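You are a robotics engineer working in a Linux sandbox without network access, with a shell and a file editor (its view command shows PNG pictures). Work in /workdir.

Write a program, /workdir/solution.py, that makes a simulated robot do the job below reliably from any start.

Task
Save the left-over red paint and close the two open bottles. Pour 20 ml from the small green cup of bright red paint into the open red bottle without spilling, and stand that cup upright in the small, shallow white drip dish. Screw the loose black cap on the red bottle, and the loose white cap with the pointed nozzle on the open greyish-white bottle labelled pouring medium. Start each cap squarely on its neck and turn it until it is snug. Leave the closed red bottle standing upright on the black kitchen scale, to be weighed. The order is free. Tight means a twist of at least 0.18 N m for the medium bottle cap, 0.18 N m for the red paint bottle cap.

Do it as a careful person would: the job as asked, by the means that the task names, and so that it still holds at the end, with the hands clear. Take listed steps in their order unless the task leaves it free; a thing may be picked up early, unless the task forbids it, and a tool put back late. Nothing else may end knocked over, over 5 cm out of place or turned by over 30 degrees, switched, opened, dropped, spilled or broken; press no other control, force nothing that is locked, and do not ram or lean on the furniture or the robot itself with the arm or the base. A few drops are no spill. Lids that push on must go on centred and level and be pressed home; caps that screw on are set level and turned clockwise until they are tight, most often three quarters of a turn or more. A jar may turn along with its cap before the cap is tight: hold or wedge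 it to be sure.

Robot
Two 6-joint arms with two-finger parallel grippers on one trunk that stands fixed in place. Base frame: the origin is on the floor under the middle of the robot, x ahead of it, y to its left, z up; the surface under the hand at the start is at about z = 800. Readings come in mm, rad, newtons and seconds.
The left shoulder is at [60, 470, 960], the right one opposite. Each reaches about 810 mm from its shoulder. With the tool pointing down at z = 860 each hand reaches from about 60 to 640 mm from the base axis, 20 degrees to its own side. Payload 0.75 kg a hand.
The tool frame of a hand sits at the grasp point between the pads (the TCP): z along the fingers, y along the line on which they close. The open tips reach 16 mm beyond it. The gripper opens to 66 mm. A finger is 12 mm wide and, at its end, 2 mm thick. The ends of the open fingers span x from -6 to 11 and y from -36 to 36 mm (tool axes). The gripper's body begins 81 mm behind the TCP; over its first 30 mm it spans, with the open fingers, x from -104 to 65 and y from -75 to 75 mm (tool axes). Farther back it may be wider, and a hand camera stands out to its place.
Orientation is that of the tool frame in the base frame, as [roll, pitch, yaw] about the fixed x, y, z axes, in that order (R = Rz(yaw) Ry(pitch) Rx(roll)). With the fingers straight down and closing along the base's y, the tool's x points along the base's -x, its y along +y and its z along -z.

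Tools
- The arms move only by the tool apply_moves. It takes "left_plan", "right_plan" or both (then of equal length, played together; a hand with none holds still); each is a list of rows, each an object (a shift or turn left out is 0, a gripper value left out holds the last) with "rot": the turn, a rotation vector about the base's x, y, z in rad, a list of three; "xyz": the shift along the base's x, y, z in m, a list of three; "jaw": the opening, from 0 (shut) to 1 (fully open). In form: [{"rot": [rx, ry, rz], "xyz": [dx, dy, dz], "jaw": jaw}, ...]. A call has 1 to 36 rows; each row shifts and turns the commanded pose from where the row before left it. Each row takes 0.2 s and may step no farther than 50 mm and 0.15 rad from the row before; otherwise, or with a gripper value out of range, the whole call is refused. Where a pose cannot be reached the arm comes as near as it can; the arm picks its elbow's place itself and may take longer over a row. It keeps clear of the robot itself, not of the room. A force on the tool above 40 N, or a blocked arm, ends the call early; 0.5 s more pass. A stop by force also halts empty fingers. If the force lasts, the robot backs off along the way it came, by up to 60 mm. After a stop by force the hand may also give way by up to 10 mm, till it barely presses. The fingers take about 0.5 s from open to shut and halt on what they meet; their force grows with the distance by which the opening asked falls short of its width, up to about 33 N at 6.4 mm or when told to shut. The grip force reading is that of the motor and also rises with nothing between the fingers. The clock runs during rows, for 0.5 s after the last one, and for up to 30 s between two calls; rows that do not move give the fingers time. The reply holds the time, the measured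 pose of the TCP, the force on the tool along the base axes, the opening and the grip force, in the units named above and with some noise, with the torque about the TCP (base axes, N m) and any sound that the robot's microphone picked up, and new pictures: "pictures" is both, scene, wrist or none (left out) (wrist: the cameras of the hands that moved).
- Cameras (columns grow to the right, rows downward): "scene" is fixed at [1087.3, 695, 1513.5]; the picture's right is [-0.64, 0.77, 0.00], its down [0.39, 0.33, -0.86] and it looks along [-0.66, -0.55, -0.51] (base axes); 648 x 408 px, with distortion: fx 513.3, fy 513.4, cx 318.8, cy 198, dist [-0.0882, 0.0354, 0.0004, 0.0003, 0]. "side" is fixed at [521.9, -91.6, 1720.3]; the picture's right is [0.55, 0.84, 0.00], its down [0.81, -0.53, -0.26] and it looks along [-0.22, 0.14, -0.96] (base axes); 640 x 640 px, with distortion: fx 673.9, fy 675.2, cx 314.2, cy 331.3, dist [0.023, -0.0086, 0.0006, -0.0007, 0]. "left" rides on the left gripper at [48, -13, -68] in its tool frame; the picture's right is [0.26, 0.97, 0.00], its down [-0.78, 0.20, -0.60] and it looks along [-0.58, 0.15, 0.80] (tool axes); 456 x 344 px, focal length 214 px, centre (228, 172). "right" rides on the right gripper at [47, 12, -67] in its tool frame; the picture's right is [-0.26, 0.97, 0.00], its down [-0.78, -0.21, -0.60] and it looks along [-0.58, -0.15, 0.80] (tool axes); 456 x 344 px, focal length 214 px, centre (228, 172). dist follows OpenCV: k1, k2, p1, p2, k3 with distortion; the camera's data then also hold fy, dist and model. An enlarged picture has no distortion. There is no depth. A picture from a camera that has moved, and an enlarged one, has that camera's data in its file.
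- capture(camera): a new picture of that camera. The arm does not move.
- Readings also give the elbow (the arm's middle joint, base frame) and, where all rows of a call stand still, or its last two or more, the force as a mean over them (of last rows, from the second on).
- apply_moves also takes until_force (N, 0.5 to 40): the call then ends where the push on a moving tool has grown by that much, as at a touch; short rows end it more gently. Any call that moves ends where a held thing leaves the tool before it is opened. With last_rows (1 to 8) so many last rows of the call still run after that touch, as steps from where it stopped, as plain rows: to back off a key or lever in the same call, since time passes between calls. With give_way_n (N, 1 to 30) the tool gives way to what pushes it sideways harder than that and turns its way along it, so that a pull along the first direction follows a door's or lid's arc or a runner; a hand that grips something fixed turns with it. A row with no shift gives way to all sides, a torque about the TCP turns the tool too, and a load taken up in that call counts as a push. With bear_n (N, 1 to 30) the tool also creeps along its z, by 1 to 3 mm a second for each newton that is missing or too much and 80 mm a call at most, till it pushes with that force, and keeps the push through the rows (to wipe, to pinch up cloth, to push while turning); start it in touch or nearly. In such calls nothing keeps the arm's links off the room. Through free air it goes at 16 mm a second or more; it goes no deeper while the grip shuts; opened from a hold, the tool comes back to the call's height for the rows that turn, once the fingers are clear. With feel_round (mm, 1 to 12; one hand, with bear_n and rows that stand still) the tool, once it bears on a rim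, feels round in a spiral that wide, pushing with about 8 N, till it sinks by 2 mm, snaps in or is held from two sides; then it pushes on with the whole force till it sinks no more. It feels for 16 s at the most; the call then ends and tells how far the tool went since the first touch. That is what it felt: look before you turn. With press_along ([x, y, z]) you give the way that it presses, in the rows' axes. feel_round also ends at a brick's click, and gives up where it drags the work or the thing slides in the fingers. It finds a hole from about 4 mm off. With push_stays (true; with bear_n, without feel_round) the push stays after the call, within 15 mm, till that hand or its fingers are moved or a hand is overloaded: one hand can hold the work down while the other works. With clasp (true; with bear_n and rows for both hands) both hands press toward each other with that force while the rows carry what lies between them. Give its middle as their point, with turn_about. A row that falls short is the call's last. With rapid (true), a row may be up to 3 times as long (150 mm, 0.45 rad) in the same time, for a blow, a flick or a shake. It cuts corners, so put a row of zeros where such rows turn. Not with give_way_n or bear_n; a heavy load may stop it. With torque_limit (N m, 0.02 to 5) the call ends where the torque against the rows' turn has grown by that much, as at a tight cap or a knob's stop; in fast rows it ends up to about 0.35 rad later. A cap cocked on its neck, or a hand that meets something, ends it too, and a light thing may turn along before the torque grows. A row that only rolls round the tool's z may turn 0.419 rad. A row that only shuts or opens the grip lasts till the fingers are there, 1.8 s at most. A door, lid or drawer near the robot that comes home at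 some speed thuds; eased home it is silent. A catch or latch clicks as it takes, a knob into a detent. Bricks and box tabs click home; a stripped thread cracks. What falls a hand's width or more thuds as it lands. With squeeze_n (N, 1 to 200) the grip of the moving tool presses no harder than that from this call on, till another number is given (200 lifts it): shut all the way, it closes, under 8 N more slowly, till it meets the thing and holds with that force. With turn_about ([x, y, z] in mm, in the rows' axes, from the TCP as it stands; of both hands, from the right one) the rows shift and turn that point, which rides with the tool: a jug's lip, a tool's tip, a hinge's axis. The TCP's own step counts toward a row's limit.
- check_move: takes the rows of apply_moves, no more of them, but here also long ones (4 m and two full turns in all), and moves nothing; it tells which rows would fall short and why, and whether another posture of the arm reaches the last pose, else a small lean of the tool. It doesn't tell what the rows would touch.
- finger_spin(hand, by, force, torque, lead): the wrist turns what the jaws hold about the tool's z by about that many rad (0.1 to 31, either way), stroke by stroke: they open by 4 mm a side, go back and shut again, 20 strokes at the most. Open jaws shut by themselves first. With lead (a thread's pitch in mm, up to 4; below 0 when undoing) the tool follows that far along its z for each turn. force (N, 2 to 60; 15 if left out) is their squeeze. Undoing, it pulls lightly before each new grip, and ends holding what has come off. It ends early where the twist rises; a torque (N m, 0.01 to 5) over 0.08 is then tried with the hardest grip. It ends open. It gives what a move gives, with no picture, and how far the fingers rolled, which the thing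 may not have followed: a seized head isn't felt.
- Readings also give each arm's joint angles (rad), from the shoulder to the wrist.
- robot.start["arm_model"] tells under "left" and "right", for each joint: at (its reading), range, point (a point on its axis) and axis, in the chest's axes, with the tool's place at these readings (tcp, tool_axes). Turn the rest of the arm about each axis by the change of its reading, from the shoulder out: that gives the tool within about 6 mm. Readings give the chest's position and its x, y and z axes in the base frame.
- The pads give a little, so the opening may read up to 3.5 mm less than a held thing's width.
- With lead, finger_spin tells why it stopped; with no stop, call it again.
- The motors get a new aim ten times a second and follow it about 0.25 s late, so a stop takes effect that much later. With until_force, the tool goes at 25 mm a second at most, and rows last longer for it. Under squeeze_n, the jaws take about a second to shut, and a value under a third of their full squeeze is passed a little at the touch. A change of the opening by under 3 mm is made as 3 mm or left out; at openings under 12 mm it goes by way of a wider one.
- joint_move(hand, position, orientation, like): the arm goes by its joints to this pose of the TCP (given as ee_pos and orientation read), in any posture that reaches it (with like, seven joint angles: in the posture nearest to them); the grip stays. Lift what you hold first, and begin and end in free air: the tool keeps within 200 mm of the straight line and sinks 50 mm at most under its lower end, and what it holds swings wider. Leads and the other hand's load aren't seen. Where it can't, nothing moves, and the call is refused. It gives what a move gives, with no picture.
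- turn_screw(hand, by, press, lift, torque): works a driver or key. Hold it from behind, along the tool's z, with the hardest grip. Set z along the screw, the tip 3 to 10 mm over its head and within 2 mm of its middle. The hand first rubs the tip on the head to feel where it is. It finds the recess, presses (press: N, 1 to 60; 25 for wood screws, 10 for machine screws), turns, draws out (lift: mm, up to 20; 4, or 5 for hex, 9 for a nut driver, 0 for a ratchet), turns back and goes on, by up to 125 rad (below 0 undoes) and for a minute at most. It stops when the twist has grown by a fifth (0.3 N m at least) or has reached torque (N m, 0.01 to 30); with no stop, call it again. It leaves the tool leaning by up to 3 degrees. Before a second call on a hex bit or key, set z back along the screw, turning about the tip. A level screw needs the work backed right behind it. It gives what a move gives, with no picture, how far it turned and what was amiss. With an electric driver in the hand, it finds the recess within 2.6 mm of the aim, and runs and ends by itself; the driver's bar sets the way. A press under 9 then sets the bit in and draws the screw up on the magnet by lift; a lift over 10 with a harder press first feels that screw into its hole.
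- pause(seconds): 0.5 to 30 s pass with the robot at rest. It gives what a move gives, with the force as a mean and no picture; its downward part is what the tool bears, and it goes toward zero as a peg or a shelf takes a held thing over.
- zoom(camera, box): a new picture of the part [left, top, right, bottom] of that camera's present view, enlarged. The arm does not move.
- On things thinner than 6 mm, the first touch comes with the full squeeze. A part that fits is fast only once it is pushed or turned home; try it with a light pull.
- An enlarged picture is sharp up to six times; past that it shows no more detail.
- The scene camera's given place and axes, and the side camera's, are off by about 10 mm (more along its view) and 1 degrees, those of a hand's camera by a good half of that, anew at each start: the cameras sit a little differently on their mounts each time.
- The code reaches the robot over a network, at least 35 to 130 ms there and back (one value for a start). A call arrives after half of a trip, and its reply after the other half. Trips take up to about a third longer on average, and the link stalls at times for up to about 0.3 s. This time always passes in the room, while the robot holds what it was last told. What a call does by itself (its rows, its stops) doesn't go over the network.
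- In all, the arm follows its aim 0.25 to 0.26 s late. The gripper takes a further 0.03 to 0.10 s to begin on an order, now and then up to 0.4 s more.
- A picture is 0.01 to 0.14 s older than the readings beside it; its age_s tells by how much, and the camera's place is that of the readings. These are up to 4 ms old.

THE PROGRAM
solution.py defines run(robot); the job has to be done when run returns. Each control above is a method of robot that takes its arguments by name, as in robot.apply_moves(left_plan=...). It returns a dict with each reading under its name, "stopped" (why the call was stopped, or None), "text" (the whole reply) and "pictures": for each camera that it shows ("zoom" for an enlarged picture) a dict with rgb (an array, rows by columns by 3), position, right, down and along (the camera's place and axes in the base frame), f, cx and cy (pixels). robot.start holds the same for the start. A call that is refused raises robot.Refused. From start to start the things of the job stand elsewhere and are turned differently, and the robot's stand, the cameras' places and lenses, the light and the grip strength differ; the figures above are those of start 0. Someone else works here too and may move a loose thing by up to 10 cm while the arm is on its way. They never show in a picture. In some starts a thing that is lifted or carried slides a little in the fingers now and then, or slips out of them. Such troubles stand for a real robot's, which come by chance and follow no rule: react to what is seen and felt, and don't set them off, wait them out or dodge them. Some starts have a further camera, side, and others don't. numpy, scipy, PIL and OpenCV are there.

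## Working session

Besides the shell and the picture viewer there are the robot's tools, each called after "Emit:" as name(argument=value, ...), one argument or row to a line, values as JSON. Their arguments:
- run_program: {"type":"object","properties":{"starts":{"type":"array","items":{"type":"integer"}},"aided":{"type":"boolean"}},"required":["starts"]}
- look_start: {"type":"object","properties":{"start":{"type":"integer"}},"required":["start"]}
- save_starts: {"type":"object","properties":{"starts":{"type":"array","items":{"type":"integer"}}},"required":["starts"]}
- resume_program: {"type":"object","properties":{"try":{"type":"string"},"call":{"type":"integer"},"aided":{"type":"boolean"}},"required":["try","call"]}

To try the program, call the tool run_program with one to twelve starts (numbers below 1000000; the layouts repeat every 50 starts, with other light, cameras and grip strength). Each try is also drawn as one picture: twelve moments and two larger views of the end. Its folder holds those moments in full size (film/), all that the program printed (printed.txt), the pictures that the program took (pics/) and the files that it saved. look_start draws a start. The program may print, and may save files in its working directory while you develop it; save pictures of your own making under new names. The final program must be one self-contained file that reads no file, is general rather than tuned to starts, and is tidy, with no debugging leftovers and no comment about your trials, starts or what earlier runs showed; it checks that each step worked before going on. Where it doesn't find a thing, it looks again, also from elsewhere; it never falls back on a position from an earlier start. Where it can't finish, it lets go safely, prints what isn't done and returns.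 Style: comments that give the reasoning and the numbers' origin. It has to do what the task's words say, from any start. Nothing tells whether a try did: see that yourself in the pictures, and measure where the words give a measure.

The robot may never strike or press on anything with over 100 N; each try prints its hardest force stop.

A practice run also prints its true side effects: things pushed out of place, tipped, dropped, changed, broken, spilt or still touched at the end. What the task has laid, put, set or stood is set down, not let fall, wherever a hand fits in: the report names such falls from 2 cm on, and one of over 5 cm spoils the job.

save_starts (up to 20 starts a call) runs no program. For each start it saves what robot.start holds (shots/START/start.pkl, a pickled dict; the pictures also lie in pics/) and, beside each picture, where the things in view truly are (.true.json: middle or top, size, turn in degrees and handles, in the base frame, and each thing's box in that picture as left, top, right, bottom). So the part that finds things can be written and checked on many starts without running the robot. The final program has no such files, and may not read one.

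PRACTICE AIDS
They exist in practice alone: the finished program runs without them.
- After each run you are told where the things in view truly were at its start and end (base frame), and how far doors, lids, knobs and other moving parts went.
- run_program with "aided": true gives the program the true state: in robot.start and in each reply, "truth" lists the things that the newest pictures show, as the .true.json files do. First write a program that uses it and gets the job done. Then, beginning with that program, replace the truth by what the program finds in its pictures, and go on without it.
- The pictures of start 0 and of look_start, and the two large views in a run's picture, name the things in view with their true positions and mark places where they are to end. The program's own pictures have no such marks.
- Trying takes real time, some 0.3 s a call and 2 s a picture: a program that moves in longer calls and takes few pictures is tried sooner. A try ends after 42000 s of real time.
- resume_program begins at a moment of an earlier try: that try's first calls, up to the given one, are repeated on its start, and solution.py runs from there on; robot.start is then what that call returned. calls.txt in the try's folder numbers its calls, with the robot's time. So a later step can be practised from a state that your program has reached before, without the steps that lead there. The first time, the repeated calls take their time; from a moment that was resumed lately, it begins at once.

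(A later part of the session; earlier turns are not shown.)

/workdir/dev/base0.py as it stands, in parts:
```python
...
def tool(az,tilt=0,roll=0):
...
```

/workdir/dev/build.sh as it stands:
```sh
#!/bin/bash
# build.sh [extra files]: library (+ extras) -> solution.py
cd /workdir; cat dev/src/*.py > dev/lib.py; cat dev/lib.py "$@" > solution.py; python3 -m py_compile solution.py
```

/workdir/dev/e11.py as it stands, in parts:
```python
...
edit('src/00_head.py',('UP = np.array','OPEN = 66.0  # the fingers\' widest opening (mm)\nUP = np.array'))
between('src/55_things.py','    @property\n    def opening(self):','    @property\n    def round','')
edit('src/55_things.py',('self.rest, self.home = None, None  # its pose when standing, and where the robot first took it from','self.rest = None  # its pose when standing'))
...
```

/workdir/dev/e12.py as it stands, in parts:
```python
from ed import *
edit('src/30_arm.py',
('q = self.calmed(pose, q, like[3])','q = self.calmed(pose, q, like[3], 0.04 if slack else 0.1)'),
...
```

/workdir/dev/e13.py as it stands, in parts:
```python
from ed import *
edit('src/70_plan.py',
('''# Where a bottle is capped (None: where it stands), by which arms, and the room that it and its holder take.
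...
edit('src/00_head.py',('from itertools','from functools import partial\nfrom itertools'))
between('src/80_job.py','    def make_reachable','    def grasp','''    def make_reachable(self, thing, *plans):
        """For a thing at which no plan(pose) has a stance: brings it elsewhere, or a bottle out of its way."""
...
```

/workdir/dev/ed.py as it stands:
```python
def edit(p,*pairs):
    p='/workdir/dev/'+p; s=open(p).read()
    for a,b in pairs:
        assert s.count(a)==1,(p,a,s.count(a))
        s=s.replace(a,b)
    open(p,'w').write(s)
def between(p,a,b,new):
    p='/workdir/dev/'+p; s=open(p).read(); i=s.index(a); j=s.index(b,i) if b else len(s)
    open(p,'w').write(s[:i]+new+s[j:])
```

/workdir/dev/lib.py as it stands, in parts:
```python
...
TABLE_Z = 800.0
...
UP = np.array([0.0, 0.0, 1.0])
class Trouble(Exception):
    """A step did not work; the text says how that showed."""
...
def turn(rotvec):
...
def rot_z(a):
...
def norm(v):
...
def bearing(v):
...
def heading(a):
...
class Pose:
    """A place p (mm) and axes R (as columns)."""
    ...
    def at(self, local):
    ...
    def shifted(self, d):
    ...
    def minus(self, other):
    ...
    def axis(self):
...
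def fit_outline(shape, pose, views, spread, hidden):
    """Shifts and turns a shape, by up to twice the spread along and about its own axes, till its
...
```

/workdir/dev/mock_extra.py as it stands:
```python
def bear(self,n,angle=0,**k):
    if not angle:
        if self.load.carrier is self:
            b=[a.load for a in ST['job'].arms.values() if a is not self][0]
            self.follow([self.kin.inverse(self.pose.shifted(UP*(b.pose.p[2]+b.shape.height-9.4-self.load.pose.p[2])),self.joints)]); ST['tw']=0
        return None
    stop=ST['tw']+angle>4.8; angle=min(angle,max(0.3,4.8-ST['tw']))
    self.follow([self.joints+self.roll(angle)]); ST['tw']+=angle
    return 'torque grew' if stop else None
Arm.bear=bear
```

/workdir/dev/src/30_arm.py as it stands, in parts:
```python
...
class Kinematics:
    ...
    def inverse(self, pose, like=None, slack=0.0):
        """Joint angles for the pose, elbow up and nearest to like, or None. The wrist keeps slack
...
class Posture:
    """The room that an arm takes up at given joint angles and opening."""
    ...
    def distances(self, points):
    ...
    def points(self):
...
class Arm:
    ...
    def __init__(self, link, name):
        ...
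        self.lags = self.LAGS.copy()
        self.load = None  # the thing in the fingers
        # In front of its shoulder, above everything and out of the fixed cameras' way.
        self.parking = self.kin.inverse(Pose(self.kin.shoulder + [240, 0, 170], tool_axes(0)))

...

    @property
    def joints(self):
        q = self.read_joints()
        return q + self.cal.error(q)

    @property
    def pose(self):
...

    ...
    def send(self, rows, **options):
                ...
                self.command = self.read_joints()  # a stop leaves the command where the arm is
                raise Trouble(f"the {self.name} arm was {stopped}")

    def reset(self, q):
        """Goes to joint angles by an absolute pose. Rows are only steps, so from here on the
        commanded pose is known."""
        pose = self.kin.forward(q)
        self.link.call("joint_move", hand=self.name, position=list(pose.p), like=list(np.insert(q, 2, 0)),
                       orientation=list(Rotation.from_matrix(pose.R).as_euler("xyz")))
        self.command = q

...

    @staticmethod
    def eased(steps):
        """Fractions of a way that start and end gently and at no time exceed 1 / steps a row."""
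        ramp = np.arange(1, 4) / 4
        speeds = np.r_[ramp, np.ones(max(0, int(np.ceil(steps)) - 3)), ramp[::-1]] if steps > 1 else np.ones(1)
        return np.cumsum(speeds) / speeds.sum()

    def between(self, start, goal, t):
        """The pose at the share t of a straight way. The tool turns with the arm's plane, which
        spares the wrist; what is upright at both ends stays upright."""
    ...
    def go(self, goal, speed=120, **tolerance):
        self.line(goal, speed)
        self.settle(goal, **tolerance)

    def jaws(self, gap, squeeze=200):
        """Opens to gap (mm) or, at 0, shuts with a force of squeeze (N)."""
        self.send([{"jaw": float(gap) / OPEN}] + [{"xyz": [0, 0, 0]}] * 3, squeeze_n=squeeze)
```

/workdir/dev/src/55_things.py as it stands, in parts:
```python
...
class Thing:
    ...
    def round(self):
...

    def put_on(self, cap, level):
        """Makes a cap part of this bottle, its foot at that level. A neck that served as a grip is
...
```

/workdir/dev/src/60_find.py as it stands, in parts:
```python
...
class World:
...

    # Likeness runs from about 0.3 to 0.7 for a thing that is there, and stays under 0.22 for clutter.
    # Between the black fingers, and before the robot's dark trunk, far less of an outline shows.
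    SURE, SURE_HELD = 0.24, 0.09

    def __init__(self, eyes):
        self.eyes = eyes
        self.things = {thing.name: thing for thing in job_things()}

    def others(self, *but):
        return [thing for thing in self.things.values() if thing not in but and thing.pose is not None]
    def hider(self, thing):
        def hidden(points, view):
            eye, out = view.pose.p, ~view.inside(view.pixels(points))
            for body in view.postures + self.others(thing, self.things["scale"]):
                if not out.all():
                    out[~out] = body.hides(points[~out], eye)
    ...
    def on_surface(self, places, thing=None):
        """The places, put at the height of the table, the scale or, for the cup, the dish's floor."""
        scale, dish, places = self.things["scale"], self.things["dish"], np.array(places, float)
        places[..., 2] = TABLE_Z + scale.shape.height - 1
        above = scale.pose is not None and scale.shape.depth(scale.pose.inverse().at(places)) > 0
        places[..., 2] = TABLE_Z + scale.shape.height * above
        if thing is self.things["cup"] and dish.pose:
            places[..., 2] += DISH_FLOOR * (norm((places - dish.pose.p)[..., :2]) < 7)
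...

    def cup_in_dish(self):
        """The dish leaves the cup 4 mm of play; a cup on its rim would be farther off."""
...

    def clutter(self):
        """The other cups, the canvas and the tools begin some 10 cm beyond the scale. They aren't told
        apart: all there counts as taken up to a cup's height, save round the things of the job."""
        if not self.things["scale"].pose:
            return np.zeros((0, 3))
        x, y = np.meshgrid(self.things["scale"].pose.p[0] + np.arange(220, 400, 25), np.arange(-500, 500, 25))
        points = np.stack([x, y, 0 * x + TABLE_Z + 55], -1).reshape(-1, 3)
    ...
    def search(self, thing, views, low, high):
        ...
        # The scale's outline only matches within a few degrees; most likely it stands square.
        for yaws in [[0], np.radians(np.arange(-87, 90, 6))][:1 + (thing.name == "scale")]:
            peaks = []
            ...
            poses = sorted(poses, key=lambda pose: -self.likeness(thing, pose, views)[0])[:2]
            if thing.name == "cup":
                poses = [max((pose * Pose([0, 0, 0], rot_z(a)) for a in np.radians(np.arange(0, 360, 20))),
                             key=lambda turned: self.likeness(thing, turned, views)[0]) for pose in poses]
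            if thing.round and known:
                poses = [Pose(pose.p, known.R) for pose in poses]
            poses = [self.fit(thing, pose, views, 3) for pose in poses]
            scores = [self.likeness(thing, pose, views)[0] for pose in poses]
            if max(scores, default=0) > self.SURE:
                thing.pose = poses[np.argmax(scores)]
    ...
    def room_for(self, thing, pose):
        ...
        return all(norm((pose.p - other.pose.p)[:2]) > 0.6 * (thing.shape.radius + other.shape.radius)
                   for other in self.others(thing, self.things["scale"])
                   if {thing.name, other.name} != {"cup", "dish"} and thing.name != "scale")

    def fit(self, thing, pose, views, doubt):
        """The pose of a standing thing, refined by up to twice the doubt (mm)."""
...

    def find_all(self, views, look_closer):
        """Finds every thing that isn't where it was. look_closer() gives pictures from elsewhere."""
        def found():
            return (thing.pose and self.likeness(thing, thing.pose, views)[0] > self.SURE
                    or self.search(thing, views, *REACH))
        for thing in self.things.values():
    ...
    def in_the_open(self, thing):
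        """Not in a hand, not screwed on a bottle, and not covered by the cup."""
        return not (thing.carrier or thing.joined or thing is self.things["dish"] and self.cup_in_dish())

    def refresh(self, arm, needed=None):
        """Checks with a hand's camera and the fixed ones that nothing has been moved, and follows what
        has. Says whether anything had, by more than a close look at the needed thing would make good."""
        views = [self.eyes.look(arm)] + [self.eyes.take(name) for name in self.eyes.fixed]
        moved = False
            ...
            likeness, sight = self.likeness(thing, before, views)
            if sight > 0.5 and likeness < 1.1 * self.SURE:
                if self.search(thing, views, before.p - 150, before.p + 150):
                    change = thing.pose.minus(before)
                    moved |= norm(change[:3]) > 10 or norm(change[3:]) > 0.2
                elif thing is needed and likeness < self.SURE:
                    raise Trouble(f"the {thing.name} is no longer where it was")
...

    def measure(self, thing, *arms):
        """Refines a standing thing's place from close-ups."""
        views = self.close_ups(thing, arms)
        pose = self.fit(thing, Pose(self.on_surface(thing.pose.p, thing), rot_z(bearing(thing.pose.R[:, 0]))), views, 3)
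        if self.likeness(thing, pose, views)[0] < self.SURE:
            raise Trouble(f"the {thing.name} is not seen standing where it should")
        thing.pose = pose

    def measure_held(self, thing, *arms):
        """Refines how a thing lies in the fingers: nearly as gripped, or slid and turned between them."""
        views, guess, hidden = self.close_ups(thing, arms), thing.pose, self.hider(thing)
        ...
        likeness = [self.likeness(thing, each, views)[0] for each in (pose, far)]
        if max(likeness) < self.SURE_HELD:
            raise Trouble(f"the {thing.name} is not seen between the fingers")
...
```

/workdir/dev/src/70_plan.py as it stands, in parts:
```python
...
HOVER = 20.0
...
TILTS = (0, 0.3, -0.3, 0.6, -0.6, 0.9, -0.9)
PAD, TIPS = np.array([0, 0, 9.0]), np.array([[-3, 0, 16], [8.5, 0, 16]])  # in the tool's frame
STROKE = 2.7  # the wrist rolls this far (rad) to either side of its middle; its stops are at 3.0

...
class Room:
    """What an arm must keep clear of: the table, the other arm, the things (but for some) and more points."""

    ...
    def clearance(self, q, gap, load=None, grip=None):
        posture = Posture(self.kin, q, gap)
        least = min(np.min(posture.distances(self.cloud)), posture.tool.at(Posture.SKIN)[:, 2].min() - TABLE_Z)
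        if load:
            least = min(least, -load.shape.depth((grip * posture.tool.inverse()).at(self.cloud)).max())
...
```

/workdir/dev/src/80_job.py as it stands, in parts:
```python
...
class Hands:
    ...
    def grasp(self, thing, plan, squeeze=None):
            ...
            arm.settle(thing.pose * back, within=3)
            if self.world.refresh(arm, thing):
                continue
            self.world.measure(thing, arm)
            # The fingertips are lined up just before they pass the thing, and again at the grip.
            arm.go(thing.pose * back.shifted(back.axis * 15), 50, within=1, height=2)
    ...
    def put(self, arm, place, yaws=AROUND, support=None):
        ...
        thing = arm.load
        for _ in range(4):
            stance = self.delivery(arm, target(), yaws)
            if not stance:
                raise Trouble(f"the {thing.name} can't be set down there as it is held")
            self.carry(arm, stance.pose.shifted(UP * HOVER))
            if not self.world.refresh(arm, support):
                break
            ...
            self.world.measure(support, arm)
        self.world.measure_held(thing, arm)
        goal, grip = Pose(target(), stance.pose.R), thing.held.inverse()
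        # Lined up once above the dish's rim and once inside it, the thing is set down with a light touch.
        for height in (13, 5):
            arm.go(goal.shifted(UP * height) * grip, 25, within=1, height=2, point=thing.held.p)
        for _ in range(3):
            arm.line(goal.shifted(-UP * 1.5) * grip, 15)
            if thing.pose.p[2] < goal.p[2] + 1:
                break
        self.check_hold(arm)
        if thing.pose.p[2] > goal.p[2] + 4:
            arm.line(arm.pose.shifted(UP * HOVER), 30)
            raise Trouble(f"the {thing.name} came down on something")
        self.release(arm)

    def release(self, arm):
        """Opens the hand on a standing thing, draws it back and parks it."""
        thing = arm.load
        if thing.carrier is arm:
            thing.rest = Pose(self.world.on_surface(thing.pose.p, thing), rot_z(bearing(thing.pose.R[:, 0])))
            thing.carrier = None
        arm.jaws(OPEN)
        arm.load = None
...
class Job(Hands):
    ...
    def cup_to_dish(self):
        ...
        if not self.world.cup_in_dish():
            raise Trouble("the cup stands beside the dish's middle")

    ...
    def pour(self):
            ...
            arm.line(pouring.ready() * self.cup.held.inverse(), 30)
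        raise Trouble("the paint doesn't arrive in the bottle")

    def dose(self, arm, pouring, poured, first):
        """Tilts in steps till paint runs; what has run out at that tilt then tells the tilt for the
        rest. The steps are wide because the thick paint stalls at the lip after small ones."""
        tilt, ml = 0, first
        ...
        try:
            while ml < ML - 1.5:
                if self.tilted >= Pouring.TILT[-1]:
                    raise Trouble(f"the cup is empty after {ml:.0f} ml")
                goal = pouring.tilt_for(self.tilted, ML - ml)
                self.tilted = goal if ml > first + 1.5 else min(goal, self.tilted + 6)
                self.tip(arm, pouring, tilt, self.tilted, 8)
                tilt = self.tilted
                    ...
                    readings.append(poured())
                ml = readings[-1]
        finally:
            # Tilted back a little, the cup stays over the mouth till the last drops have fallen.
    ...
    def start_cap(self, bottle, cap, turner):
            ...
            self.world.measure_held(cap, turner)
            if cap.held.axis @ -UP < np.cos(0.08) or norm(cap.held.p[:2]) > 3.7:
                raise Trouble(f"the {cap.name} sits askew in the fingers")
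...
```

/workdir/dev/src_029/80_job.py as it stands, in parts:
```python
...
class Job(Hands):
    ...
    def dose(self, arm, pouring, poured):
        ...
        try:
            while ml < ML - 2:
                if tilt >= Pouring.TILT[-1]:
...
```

```bash
cd /workdir/dev; python3 - <<'E'
from ed import *
# --- arm: falling short
edit('src/30_arm.py',
('''        self.load = None  # the thing in the fingers
''','''        self.load = None  # the thing in the fingers
        self.barred = []  # joint angles to which the robot would not go
'''),
('''                raise Trouble(f"the {self.name} arm was {stopped}")

    def reset''','''                raise Trouble(f"the {self.name} arm was {stopped}")
        # Friction leaves a joint 0.06 rad behind at most. More means that the robot has kept the arm
        # clear of itself, and has let the command stay there.
        if abs(self.command - self.read_joints()).max() > 0.09:
            self.barred.append(self.command)
            self.command = self.read_joints()
            raise Trouble(f"the {self.name} arm fell short of its aim")

    def reset'''),
('''        self.line(goal, speed)
        self.settle(goal, **tolerance)
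''','''        self.line(goal, speed)
        self.settle(goal, **tolerance)
        if norm(self.pose.p - goal.p) > 10:
            raise Trouble(f"something holds the {self.name} hand back")
'''))
# --- planner
edit('src/70_plan.py',
('''PAD, TIPS = np.array([0, 0, 9.0]), np.array([[-3, 0, 16], [8.5, 0, 16]])  # in the tool's frame
''','''# In the tool's frame: where a thing's axis goes, a little toward the pads' middle, and the fingertips' corners.
PAD, TIPS = np.array([1, 0, 9.0]), np.array([[-3, 0, 16], [8.5, 0, 16]])
# The plate that the arms stand on ends at x = 170 and z = 830, and the robot keeps up to 10 mm off it.
PLATE_X, PLATE_Z = 180, 840
'''),
('''        posture = Posture(self.kin, q, gap)
        least = min(np.min(posture.distances(self.cloud)), posture.tool.at(Posture.SKIN)[:, 2].min() - TABLE_Z)
''','''        if any(abs(q - barred)[:5].max() < 0.1 for barred in self.arm.barred):
            return 0
        posture = Posture(self.kin, q, gap)
        x, _, z = posture.tool.at(Posture.SKIN).T
        least = min(np.min(posture.distances(self.cloud)), z.min() - TABLE_Z, np.maximum(x - PLATE_X, z - PLATE_Z).min())
'''),
('''"""What an arm must keep clear of: the table, the other arm, the things (but for some) and more points."""''',
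 '''"""What an arm must keep clear of: the table, the robot, the things (but for some) and more points."""'''))
# --- finding
edit('src/60_find.py',
('''    # Likeness runs from about 0.3 to 0.7 for a thing that is there, and stays under 0.22 for clutter.
    # Between the black fingers, and before the robot's dark trunk, far less of an outline shows.
    SURE, SURE_HELD = 0.24, 0.09
''','''    # Likeness runs from about 0.25 to 0.7 for a thing that is there. The best match among all the
    # clutter stays under 0.22, and that at any one empty place under 0.17. Between the black fingers,
    # and before the robot's dark trunk, far less of an outline shows.
    FOUND, STILL_THERE, HELD = 0.24, 0.19, 0.09
    # The cup's white rim scores over 0.5 when its spout is placed rightly, and about 0.33 otherwise.
    CUP = 0.43
'''),
('''        self.things = {thing.name: thing for thing in job_things()}
''','''        self.things = {thing.name: thing for thing in job_things()}
        self.scale, self.cup, self.dish = map(self.things.get, ("scale", "cup", "dish"))
'''),
('''self.others(thing, self.things["scale"]):
                if not''','''self.others(thing, self.scale):
                if not'''),
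('''        scale, dish, places = self.things["scale"], self.things["dish"], np.array(places, float)
''','''        scale, dish, places = self.scale, self.dish, np.array(places, float)
'''),
('''        if thing is self.things["cup"] and dish.pose:''','''        if thing is self.cup and dish.pose:'''),
('''        if not self.things["scale"].pose:
            return np.zeros((0, 3))
        x, y = np.meshgrid(self.things["scale"].pose.p[0]''','''        if not self.scale.pose:
            return np.zeros((0, 3))
        x, y = np.meshgrid(self.scale.pose.p[0]'''),
('''[:1 + (thing.name == "scale")]''','''[:1 + (thing is self.scale)]'''),
('''            if thing.name == "cup":
                poses = [max((pose * Pose([0, 0, 0], rot_z(a)) for a in np.radians(np.arange(0, 360, 20))),
                             key=lambda turned: self.likeness(thing, turned, views)[0]) for pose in poses]
''',''),
('''[self.fit(thing, pose, views, 3) for pose in poses]''','''[self.fit(thing, pose, views) for pose in poses]'''),
('''default=0) > self.SURE:''','''default=0) > self.FOUND:'''),
('''                   for other in self.others(thing, self.things["scale"])
                   if {thing.name, other.name} != {"cup", "dish"} and thing.name != "scale")''',
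'''                   for other in self.others(thing, self.scale)
                   if {thing, other} != {self.cup, self.dish} and thing is not self.scale)'''),
('''views)[0] > self.SURE
                    or''','''views)[0] > self.FOUND
                    or'''),
('''        return not (thing.carrier or thing.joined or thing is self.things["dish"] and self.cup_in_dish())''',
 '''        return not (thing.carrier or thing.joined or thing is self.dish and self.cup_off_dish() < 20)'''),
('''            if sight > 0.5 and likeness < 1.1 * self.SURE:
                if self.search(thing, views, before.p - 150, before.p + 150):
                    change = thing.pose.minus(before)
                    moved |= norm(change[:3]) > 10 or norm(change[3:]) > 0.2
                elif thing is needed and likeness < self.SURE:''','''            if sight > 0.5 and likeness < self.FOUND:
                if self.search(thing, views, before.p - 150, before.p + 150):
                    moved |= self.differ(thing.pose, before)
                elif thing is needed and likeness < self.STILL_THERE:'''),
('''        if max(likeness) < self.SURE_HELD:''','''        if max(likeness) < self.HELD:'''),
('''    def refresh(self, arm, needed=None):
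        """Checks with a hand's camera and the fixed ones that nothing has been moved, and follows what
        has. Says whether anything had, by more than a close look at the needed thing would make good."""
''','''    @staticmethod
    def differ(a, b):
        """Whether two poses are so far apart that a plan made for one doesn't hold for the other."""
        return norm(a.p - b.p) > 10 or norm(a.minus(b)[3:]) > 0.2

    def refresh(self, arm, needed=None):
        """Checks with a hand's camera and the fixed ones that nothing has been moved, and follows what
        has. Says whether anything had."""
'''))
between('src/60_find.py','    def cup_in_dish','    def clutter','''    def cup_off_dish(self):
        return norm((self.cup.pose.p - self.dish.pose.p)[:2]) if self.dish.pose and not self.cup.carrier else np.inf

    def cup_in_dish(self):
        """The dish leaves the cup 4 mm of play; a cup that rests on its rim is farther off, or leans."""
        return self.cup_off_dish() < 7 and self.cup.upright

''')
between('src/60_find.py','    def fit(self','    def find_all','''    def fit(self, thing, guess, views):
        """The pose of a standing thing, refined by up to 6 mm."""
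        def fitted(pose, spread):
            return fit_outline(thing.shape, pose, views, spread, self.hider(thing))[0]

        def likeness(pose):
            return self.likeness(thing, pose, views)[0]
        give = bool(thing.carrier)  # a hand that holds it on the table may still make it lean
        spread = [3, 3, 0.7 * give, 0.01 * give, 0.01 * give, 0 if thing.round else 6 / thing.shape.radius]
        best = fitted(guess, spread)
        if thing is self.cup and likeness(best) < 1.15 * self.CUP:
            # Its spout may point elsewhere, or it may lean on the dish's rim.
            best = max((fitted(best * Pose([0, 0, 0], rot_z(yaw)), spread) for yaw in np.radians(range(0, 360, 40))),
                       key=likeness)
            leaning = fitted(fitted(guess, [3, 3, 2.5, 0.12, 0.12, 0.05]), [1.2, 1.2, 1.2, 0.03, 0.03, 0.05])
            best = leaning if likeness(leaning) > 1.15 * likeness(best) else best
        return best

''')
between('src/60_find.py','    def measure(self','    def measure_held','''    def measure(self, thing, *arms):
        """Refines a standing thing's pose from close-ups. Says whether that changed it much."""
        views, before = self.close_ups(thing, arms), thing.pose
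        pose = self.fit(thing, self.stood(thing), views)
        if self.likeness(thing, pose, views)[0] < (self.CUP if thing is self.cup else self.STILL_THERE):
            raise Trouble(f"the {thing.name} is not seen standing where it should")
        thing.pose = pose
        return self.differ(pose, before)

''')
edit('src/60_find.py',('''    def cup_off_dish''','''    def stood(self, thing):
        """A thing's pose, set upright on what is under it."""
        return Pose(self.on_surface(thing.pose.p, thing), rot_z(bearing(thing.pose.R[:, 0])))

    def cup_off_dish'''))
edit('src/55_things.py',('''    def put_on(''','''    @property
    def upright(self):
        """To within twice what the pictures can tell."""
        return self.pose.axis[2] > np.cos(0.08)

    def put_on('''))
# --- job
edit('src/80_job.py',
('''            if self.world.refresh(arm, thing):
                continue
            self.world.measure(thing, arm)
''','''            if self.world.refresh(arm, thing) or self.world.measure(thing, arm):
                continue
'''),
('''            thing.rest = Pose(self.world.on_surface(thing.pose.p, thing), rot_z(bearing(thing.pose.R[:, 0])))
            thing.carrier = None
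''','''            thing.rest, thing.carrier = self.world.stood(thing), None
'''),
('''raise Trouble("the cup stands beside the dish's middle")''','''raise Trouble("the cup doesn't stand squarely in the dish")'''),
('''norm(cap.held.p[:2]) > 3.7''','''norm(cap.held.p[:2]) > 4'''))
between('src/80_job.py','''        self.world.measure_held(thing, arm)
        goal, grip''','    def release','''        self.world.measure_held(thing, arm)
        goal = Pose(target(), stance.pose.R)
        for _ in range(3):
            # Lined up once above the dish's rim and once inside it, the thing is set down with a light touch.
            grip = thing.held.inverse()
            for height in (13, 5):
                arm.go(goal.shifted(UP * height) * grip, 25, within=1, height=2, point=thing.held.p)
            for _ in range(3):
                arm.line(goal.shifted(-UP * 1.5) * grip, 15)
                if thing.pose.p[2] < goal.p[2] + 1:
                    break
            self.check_hold(arm)
            # What has met something on its way down stays high, or has turned between the fingers.
            self.world.measure_held(thing, arm)
            if thing.upright and thing.pose.p[2] < goal.p[2] + 4:
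                return self.release(arm)
            arm.line(arm.pose.shifted(UP * HOVER), 30)
        raise Trouble(f"the {thing.name} comes down on something")

''')
edit('src/80_job.py',
('''        for _ in range(4):
            ml = poured()  # this reading is sure, since the cup is too far off to touch the bottle
            if ml > ML - 2:
                print(f"{ml:.1f} ml poured")
                return self.park(watcher)
''','''        for doses in count():
            ml = poured()  # this reading is sure, since the cup is too far off to touch the bottle
            if ml > ML - 2:
                print(f"{ml:.1f} ml poured")
                return self.park(watcher)
            if doses == 3:
                raise Trouble(f"only {ml:.0f} ml have arrived in the bottle")
'''),
('''        raise Trouble("the paint doesn't arrive in the bottle")
''',''),
('''        rest. The steps are wide because the thick paint stalls at the lip after small ones."""''',
 '''        rest. No step is under 6 degrees, because the thick paint stalls at the lip after smaller ones."""'''),
('''            while ml < ML - 1.5:''','''            while ml < ML - 2:'''),
('''                goal = pouring.tilt_for(self.tilted, ML - ml)
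                self.tilted = goal if ml > first + 1.5 else min(goal, self.tilted + 6)
''','''                self.tilted = max(self.tilted + 6, pouring.tilt_for(self.tilted, ML - ml) if ml > first + 1.5 else 0)
'''),
('''                ml = readings[-1]
''','''                ml = max(readings[-2:])
'''))
E
cd ..; dev/build.sh dev/dbg.py; cat > dev/t9.py <<'E'
from t10 import *
for run in sorted(glob.glob('/workdir/runs/033*')):
    for W,g in scenes(run):
        if g[0].tag.startswith('measure:cup'):
            t=W.cup; t0=time.time(); p=W.fit(t,W.stood(t),g); dt=time.time()-t0; l=W.likeness(t,p,g)[0]
            h=W.hider(t); wrong=[]
            for a in (60,120,180,240,300):
                w=fit_outline(t.shape,p*Pose([0,0,0],rot_z(np.radians(a))),g,[3,3,0,0,0,.17],h)[0]
                if norm(w.minus(p)[3:])>.3: wrong.append(W.likeness(t,w,g)[0])
            print(run[-2:],g[0].call,'%.2f'%l,p.minus(t.pose)[:3].round(1),np.degrees(p.minus(t.pose)[3:]).round(),'%.0fs'%dt,'wrong %.2f'%max(wrong),flush=True)
E
python3 dev/t9.py
```

```text
66 80 0.61 [ 0. -0.  0.] [ 0.  0. -0.] 0s wrong 0.32
66 206 0.35 [ 0. -0.  0.] [ 0.  0. -1.] 2s wrong 0.34
67 89 0.59 [ 0. -0.  0.] [0. 0. 0.] 0s wrong 0.40
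67 196 0.64 [-0.2  0.1  0. ] [ 0.  0. -0.] 0s wrong 0.36
68 67 0.63 [0. 0. 0.] [ 0.  0. -0.] 0s wrong 0.36
68 187 0.66 [-0.  0.  0.] [0. 0. 0.] 0s wrong 0.38
69 82 0.62 [0. 0. 0.] [ 0.  0. -0.] 0s wrong 0.41
69 202 0.61 [-0.1 -0.   0. ] [ 0.  0. -0.] 0s wrong 0.36
70 68 0.60 [-0.   0.1  0. ] [0. 0. 1.] 0s wrong 0.35
70 184 0.62 [-0.  0.  0.] [0. 0. 0.] 0s wrong 0.38
71 69 0.59 [0. 0. 0.] [ 0.  0. -0.] 0s wrong 0.33
71 186 0.61 [0. 0. 0.] [ 0.  0. -0.] 0s wrong 0.38
72 80 0.58 [ 0.3 -0.1  0. ] [  0.   0. -87.] 2s wrong 0.32
72 260 0.59 [ 0. -0.  0.] [ 0.  0. -0.] 0s wrong 0.36
72 302 0.64 [0. 0. 0.] [0. 0. 0.] 0s wrong 0.38
73 81 0.64 [0. 0. 0.] [0. 0. 0.] 0s wrong 0.41
73 217 0.62 [-0.   0.1  0. ] [0. 0. 0.] 0s wrong 0.33
```

```bash
cd /workdir/dev; python3 - <<'E'
from ed import *
edit('src/60_find.py',('''and about 0.33 otherwise.
    CUP = 0.43''','''and 0.41 at most otherwise.
    CUP = 0.45'''),
('''            # Its spout may point elsewhere, or it may lean on the dish's rim.
            best = max((fitted(best * Pose([0, 0, 0], rot_z(yaw)), spread) for yaw in np.radians(range(0, 360, 40))),
                       key=likeness)
            leaning = fitted(fitted(guess, [3, 3, 2.5, 0.12, 0.12, 0.05]), [1.2, 1.2, 1.2, 0.03, 0.03, 0.05])
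            best = leaning if likeness(leaning) > 1.15 * likeness(best) else best
        return best
''','''            # Its spout may point elsewhere; or one edge of its foot is on the dish's rim, 7 mm higher.
            ways = np.radians(range(0, 360, 40))
            best = max((fitted(best * Pose([0, 0, 0], rot_z(way)), spread) for way in ways), key=likeness)
            leans = (guess * Pose(UP * 4 - 5 * heading(way), turn(0.2 * heading(way + np.pi / 2))) for way in ways)
            leaning = max((fitted(lean, [3, 3, 1.5, 0.05, 0.05, 0.1]) for lean in leans), key=likeness)
            best = leaning if likeness(leaning) > 1.15 * likeness(best) else best
        return best
'''))
E
cd ..; dev/build.sh dev/dbg.py; cat > dev/t9.py <<'E'
from t10 import *
for run,call in (('033_start66',206),('033_start72',80)):
    for W,g in scenes(run):
        if g[0].call==call:
            t=W.cup
            for yaw in (0,-12):
                t0=time.time(); p=W.fit(t,W.stood(t)*Pose([0,0,0],rot_z(np.radians(yaw))),g); dt=time.time()-t0; l=W.likeness(t,p,g)[0]
                print(run[-2:],g[0].call,'%.2f'%l,p.p.round(1),np.degrees(p.minus(t.pose)[3:]).round(),'%.0fs'%dt,flush=True)
E
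python3 dev/t9.py
```

```text
66 206 0.60 [593.9 133.2 808.2] [ -9.  -8. -14.] 4s
66 206 0.62 [593.8 133.8 808.4] [ -8.  -8. -13.] 4s
72 80 0.58 [329.7  82.7 800. ] [  0.   0. -87.] 4s
72 80 0.58 [329.7  82.7 800. ] [  0.   0. -87.] 4s
```

```bash
cd /workdir; dev/build.sh; cd dev; (OMP_NUM_THREADS=1 OPENBLAS_NUM_THREADS=1 python3 mock.py 'range(0,50,2)' > m_a.txt 2>&1 &) ; (OMP_NUM_THREADS=1 OPENBLAS_NUM_THREADS=1 python3 mock.py 'range(1,50,2)' > m_b.txt 2>&1 &); sleep 570; cat m_a.txt m_b.txt | cut -c1-230
```

```text
20.3 ml poured
Trying to close the red bottle: the black cap turns and turns without getting tight
Trying to close the red bottle: the black cap turns and turns without getting tight
Trying to close the red bottle: the black cap turns and turns without getting tight
Trying to close the red bottle: the black cap turns and turns without getting tight
Not done: close the red bottle; stand the red bottle on the scale; close the medium bottle; put the medium bottle back; see that all is still in place
0 | | L:red0.0 L:cup0.3 q45=1.2,1.7 | | L:red0.0 L:red1.5 R:bla0.0 | L:red1.5 | R:red1.5 | R:red1.5 (4.0, 'stand the cup in the dish', 'left') 1174 rows 33s
20.3 ml poured
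Trying to close the red bottle: the black cap turns and turns without getting tight
Trying to close the red bottle: the black cap turns and turns without getting tight
Trying to close the red bottle: the black cap turns and turns without getting tight
Trying to close the red bottle: the black cap turns and turns without getting tight
Not done: close the red bottle; stand the red bottle on the scale; close the medium bottle; put the medium bottle back; see that all is still in place
2 | | L:red0.3 L:cup0.3 q45=-0.6,1.8 | | L:red0.0 L:red1.5 R:bla0.0 | L:red1.5 | L:red1.5 | L:red1.5 (4.0, 'pour 20 ml into the red bottle', 'left') 1253 rows 47s
20.3 ml poured
Trying to close the red bottle: the black cap turns and turns without getting tight
Trying to close the red bottle: the black cap turns and turns without getting tight
Trying to close the red bottle: the black cap turns and turns without getting tight
Trying to close the red bottle: the black cap turns and turns without getting tight
Not done: close the red bottle; stand the red bottle on the scale; close the medium bottle; put the medium bottle back; see that all is still in place
4 | | L:red0.0 L:cup0.0 q45=-0.8,1.8 | | L:med0.9 L:red0.0 L:red1.5 R:bla0.0 | R:red1.5 | R:red1.5 | R:red1.5 (4.0, 'stand the cup in the dish', 'left') 1339 rows 57s
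20.3 ml poured
Trying to close the red bottle: the black cap turns and turns without getting tight
Trying to close the red bottle: the black cap turns and turns without getting tight
Trying to close the red bottle: the black cap turns and turns without getting tight
Trying to close the red bottle: the black cap turns and turns without getting tight
Not done: close the red bottle; stand the red bottle on the scale; close the medium bottle; put the medium bottle back; see that all is still in place
6 | | L:red0.3 L:cup0.0 q45=0.9,1.7 | | L:red0.0 L:red1.5 R:bla0.0 | L:red1.5 | R:red1.5 | R:red1.5 (4.0, 'pour 20 ml into the red bottle', 'left') 1202 rows 34s
20.3 ml poured
Trying to close the red bottle: the black cap turns and turns without getting tight
Trying to close the red bottle: the black cap turns and turns without getting tight
Trying to close the red bottle: the black cap turns and turns without getting tight
Trying to close the red bottle: the black cap turns and turns without getting tight
Not done: close the red bottle; stand the red bottle on the scale; close the medium bottle; put the medium bottle back; see that all is still in place
8 | | L:red0.6 L:cup0.0 q45=-0.9,1.7 | | L:red0.0 L:red1.5 R:bla0.0 | L:red1.5 | L:red1.5 | L:red1.5 (4.0, 'stand the cup in the dish', 'left') 1262 rows 44s
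20.3 ml poured
Trying to close the red bottle: the black cap turns and turns without getting tight
Trying to close the red bottle: the black cap turns and turns without getting tight
Trying to close the red bottle: the black cap turns and turns without getting tight
Trying to close the red bottle: the black cap turns and turns without getting tight
Not done: close the red bottle; stand the red bottle on the scale; close the medium bottle; put the medium bottle back; see that all is still in place
10 | | L:red0.3 L:cup0.6 q45=-0.4,1.6 | | R:bla0.6 L:red0.0 L:red1.5 R:bla0.0 | L:red1.5 | L:red1.5 | L:red1.5 (4.0, 'pour 20 ml into the red bottle', 'left') 1384 rows 66s
20.3 ml poured
Trying to close the red bottle: the black cap turns and turns without getting tight
Trying to close the red bottle: the black cap turns and turns without getting tight
Trying to close the red bottle: the black cap turns and turns without getting tight
Trying to close the red bottle: the black cap turns and turns without getting tight
Not done: close the red bottle; stand the red bottle on the scale; close the medium bottle; put the medium bottle back; see that all is still in place
12 | | L:red0.3 L:cup0.0 q45=0.8,1.9 | | L:red0.0 L:red1.5 R:bla0.0 | R:red1.5 | R:red1.5 | R:red1.5 (4.0, 'stand the cup in the dish', 'left') 1212 rows 39s
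20.3 ml poured
Trying to close the red bottle: the black cap turns and turns without getting tight
Trying to close the red bottle: the black cap turns and turns without getting tight
Trying to close the red bottle: the black cap turns and turns without getting tight
Trying to close the red bottle: the black cap turns and turns without getting tight
Not done: close the red bottle; stand the red bottle on the scale; close the medium bottle; put the medium bottle back; see that all is still in place
14 | | L:red0.6 L:cup0.0 q45=-0.9,1.7 | | L:red0.0 L:red1.5 R:bla0.0 | R:red1.5 | R:red1.5 | R:red1.5 (4.0, 'stand the cup in the dish', 'left') 1239 rows 55s
20.3 ml poured
Trying to close the red bottle: the black cap turns and turns without getting tight
Trying to close the red bottle: the black cap turns and turns without getting tight
Trying to close the red bottle: the black cap turns and turns without getting tight
Trying to close the red bottle: the black cap turns and turns without getting tight
Not done: close the red bottle; stand the red bottle on the scale; close the medium bottle; put the medium bottle back; see that all is still in place
16 | | L:red0.0 L:cup0.3 q45=-0.6,1.7 | | L:red0.0 L:red1.5 R:bla0.0 | L:red1.5 | L:red1.5 | L:red1.5 (4.0, 'pour 20 ml into the red bottle', 'left') 1292 rows 51s
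20.3 ml poured
Trying to close the red bottle: the black cap turns and turns without getting tight
Trying to close the red bottle: the black cap turns and turns without getting tight
Trying to close the red bottle: the black cap turns and turns without getting tight
Trying to close the red bottle: the black cap turns and turns without getting tight
Not done: close the red bottle; stand the red bottle on the scale; close the medium bottle; put the medium bottle back; see that all is still in place
18 | | L:red0.6 L:cup0.6 q45=0.5,1.7 | | L:red0.6 L:red1.5 R:bla0.0 | L:red1.5 | L:red1.5 | L:red1.5 (5.0, 'pour 20 ml into the red bottle', 'left') 1231 rows 34s
20.3 ml poured
Trying to close the red bottle: the black cap turns and turns without getting tight
Trying to close the red bottle: the black cap turns and turns without getting tight
Trying to close the red bottle: the black cap turns and turns without getting tight
Trying to close the red bottle: the black cap turns and turns without getting tight
Not done: close the red bottle; stand the red bottle on the scale; close the medium bottle; put the medium bottle back; see that all is still in place
20 | | L:red0.3 L:cup0.3 q45=0.5,1.8 | | L:red0.0 L:red1.5 R:bla0.0 | L:red1.5 | L:red1.5 | L:red1.5 (4.0, 'stand the cup in the dish', 'left') 1284 rows 37s
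20.3 ml poured
Trying to close the red bottle: the black cap turns and turns without getting tight
Trying to close the red bottle: the black cap turns and turns without getting tight
Trying to close the red bottle: the black cap turns and turns without getting tight
Trying to close the red bottle: the black cap turns and turns without getting tight
Not done: close the red bottle; stand the red bottle on the scale; close the medium bottle; put the medium bottle back; see that all is still in place
22 | | L:red0.0 L:cup0.3 q45=0.7,1.7 | | L:red0.0 L:red1.5 R:bla0.0 | L:red1.5 | R:red1.5 | R:red1.5 (4.4, 'pour 20 ml into the red bottle', 'left') 1184 rows 41s
20.3 ml poured
Trying to close the red bottle: the black cap turns and turns without getting tight
Trying to close the red bottle: the black cap turns and turns without getting tight
Trying to close the red bottle: the black cap turns and turns without getting tight
Trying to close the red bottle: the black cap turns and turns without getting tight
Not done: close the red bottle; stand the red bottle on the scale; close the medium bottle; put the medium bottle back; see that all is still in place
1 | | L:red0.3 R:cup0.3 L:cup0.6 q45=-0.4,1.8 | | L:red0.0 L:red1.5 R:bla0.0 | L:red1.5 | L:red1.5 | R:red1.5 (4.0, 'pour 20 ml into the red bottle', 'right') 1349 rows 49s
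20.3 ml poured
Trying to close the red bottle: the black cap turns and turns without getting tight
Trying to close the red bottle: the black cap turns and turns without getting tight
Trying to close the red bottle: the black cap turns and turns without getting tight
Trying to close the red bottle: the black cap turns and turns without getting tight
Not done: close the red bottle; stand the red bottle on the scale; close the medium bottle; put the medium bottle back; see that all is still in place
3 | | L:red0.3 L:cup0.0 q45=-0.8,1.8 | | L:red0.0 L:red1.5 R:bla0.0 | L:red1.5 | L:red1.5 | L:red1.5 (4.0, 'stand the cup in the dish', 'left') 1297 rows 53s
20.3 ml poured
Trying to close the red bottle: the black cap turns and turns without getting tight
Trying to close the red bottle: the black cap turns and turns without getting tight
Trying to close the red bottle: the black cap turns and turns without getting tight
Trying to close the red bottle: the black cap turns and turns without getting tight
Not done: close the red bottle; stand the red bottle on the scale; close the medium bottle; put the medium bottle back; see that all is still in place
5 | | L:red0.0 L:cup0.0 q45=-0.9,1.7 | L:cup0.6 | L:bla0.6 L:red0.0 L:red1.5 R:bla0.0 | L:red1.5 | L:red1.5 | L:red1.5 (4.0, 'stand the cup in the dish', 'left') 1462 rows 60s
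20.3 ml poured
Trying to close the red bottle: the black cap turns and turns without getting tight
Trying to close the red bottle: the black cap turns and turns without getting tight
Trying to close the red bottle: the black cap turns and turns without getting tight
Trying to close the red bottle: the black cap turns and turns without getting tight
Not done: close the red bottle; stand the red bottle on the scale; close the medium bottle; put the medium bottle back; see that all is still in place
7 | | L:red0.6 L:cup0.6 q45=0.4,1.7 | | L:red0.3 L:red1.5 R:bla0.0 | L:red1.5 | L:red1.5 | L:red1.5 (4.0, 'pour 20 ml into the red bottle', 'left') 1257 rows 37s
20.3 ml poured
Trying to close the red bottle: the black cap turns and turns without getting tight
Trying to close the red bottle: the black cap turns and turns without getting tight
Trying to close the red bottle: the black cap turns and turns without getting tight
Trying to close the red bottle: the black cap turns and turns without getting tight
Not done: close the red bottle; stand the red bottle on the scale; close the medium bottle; put the medium bottle back; see that all is still in place
9 | | L:red0.6 L:cup0.6 q45=0.4,1.7 | | L:red0.0 L:red1.5 R:bla0.0 | L:red1.5 | L:red1.5 | L:red1.5 (4.4, 'pour 20 ml into the red bottle', 'left') 1237 rows 32s
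20.3 ml poured
Trying to close the red bottle: the black cap turns and turns without getting tight
Trying to close the red bottle: the black cap turns and turns without getting tight
Trying to close the red bottle: the black cap turns and turns without getting tight
Trying to close the red bottle: the black cap turns and turns without getting tight
Not done: close the red bottle; stand the red bottle on the scale; close the medium bottle; put the medium bottle back; see that all is still in place
11 | | L:red0.3 L:cup0.3 q45=-0.6,1.8 | | L:bla0.6 L:red0.0 L:red1.5 R:bla0.0 | L:red1.5 | R:red1.5 | R:red1.5 (4.0, 'pour 20 ml into the red bottle', 'left') 1332 rows 72s
20.3 ml poured
Trying to close the red bottle: the black cap turns and turns without getting tight
Trying to close the red bottle: the black cap turns and turns without getting tight
Trying to close the red bottle: the black cap turns and turns without getting tight
Trying to close the red bottle: the black cap turns and turns without getting tight
Not done: close the red bottle; stand the red bottle on the scale; close the medium bottle; put the medium bottle back; see that all is still in place
13 | | L:red0.6 L:cup0.0 q45=0.9,1.7 | L:cup0.6 | L:red0.0 L:red1.5 R:bla0.0 | R:red1.5 | R:red1.5 | R:red1.5 (4.0, 'stand the cup in the dish', 'left') 1304 rows 39s
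20.3 ml poured
Trying to close the red bottle: the black cap turns and turns without getting tight
Trying to close the red bottle: the black cap turns and turns without getting tight
Trying to close the red bottle: the black cap turns and turns without getting tight
Trying to close the red bottle: the black cap turns and turns without getting tight
Not done: close the red bottle; stand the red bottle on the scale; close the medium bottle; put the medium bottle back; see that all is still in place
15 | | L:red0.0 L:cup0.0 q45=0.9,1.8 | | L:red0.0 L:red1.5 R:bla0.0 | L:red1.5 | L:red1.5 | L:red1.5 (4.0, 'stand the cup in the dish', 'left') 1318 rows 37s
20.3 ml poured
Trying to close the red bottle: the black cap turns and turns without getting tight
Trying to close the red bottle: the black cap turns and turns without getting tight
Trying to close the red bottle: the black cap turns and turns without getting tight
Trying to close the red bottle: the black cap turns and turns without getting tight
Not done: close the red bottle; stand the red bottle on the scale; close the medium bottle; put the medium bottle back; see that all is still in place
17 | | L:red0.6 L:cup0.3 q45=-0.6,1.9 | | L:red0.0 L:red1.5 R:bla0.0 | R:red1.5 | L:red1.5 | R:red1.5 (4.4, 'pour 20 ml into the red bottle', 'left') 1245 rows 46s
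20.3 ml poured
Trying to close the red bottle: the black cap turns and turns without getting tight
Trying to close the red bottle: the black cap turns and turns without getting tight
Trying to close the red bottle: the black cap turns and turns without getting tight
Trying to close the red bottle: the black cap turns and turns without getting tight
Not done: close the red bottle; stand the red bottle on the scale; close the medium bottle; put the medium bottle back; see that all is still in place
19 | | L:red0.6 L:cup0.3 q45=-0.6,1.9 | | L:red0.0 L:red1.5 R:bla0.0 | R:red1.5 | R:red1.5 | L:red1.5 (4.4, 'pour 20 ml into the red bottle', 'left') 1217 rows 43s
20.3 ml poured
Trying to close the red bottle: the black cap turns and turns without getting tight
Trying to close the red bottle: the black cap turns and turns without getting tight
Trying to close the red bottle: the black cap turns and turns without getting tight
Trying to close the red bottle: the black cap turns and turns without getting tight
Not done: close the red bottle; stand the red bottle on the scale; close the medium bottle; put the medium bottle back; see that all is still in place
21 | | L:red0.3 L:cup0.3 q45=-1.1,1.8 | | L:red0.0 L:red1.5 R:bla0.0 | R:red1.5 | R:red1.5 | L:red1.5 (4.0, 'pour 20 ml into the red bottle', 'left') 1220 rows 40s
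20.3 ml poured
Trying to close the red bottle: the black cap turns and turns without getting tight
Trying to close the red bottle: the black cap turns and turns without getting tight
Trying to close the red bottle: the black cap turns and turns without getting tight
Trying to close the red bottle: the black cap turns and turns without getting tight
Not done: close the red bottle; stand the red bottle on the scale; close the medium bottle; put the medium bottle back; see that all is still in place
23 | | L:red0.6 L:cup0.3 q45=0.7,1.8 | R:cup0.6 | R:bla0.6 L:red0.3 L:red1.5 R:bla0.0 | L:red1.5 | L:red1.5 | L:red1.5 (4.8, 'pour 20 ml into the red bottle', 'left') 1450 rows 60s
```

```bash
cd /workdir/dev; pkill -f mock.py; sed -i 's/max(0.3,4.8/max(0.04,4.8/' mock_extra.py; cat > mockall.sh <<'E'
#!/bin/bash
# mockall.sh from to
cd /workdir/dev; export OMP_NUM_THREADS=1 OPENBLAS_NUM_THREADS=1
python3 mock.py "range($1,$2,2)" > m_a.txt 2>&1 &
python3 mock.py "range($1+1,$2,2)" > m_b.txt 2>&1; wait
cat m_a.txt m_b.txt | grep -v "ml poured" | sed 's/ q45=[-0-9.,]*//; s/ rows / /' | cut -c1-210
E
chmod +x mockall.sh; ./mockall.sh 0 50
```

```text
Still running in the background as job /tmp/bash_jobs.1000/ecb98fb91f08 (pid 14189).
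```

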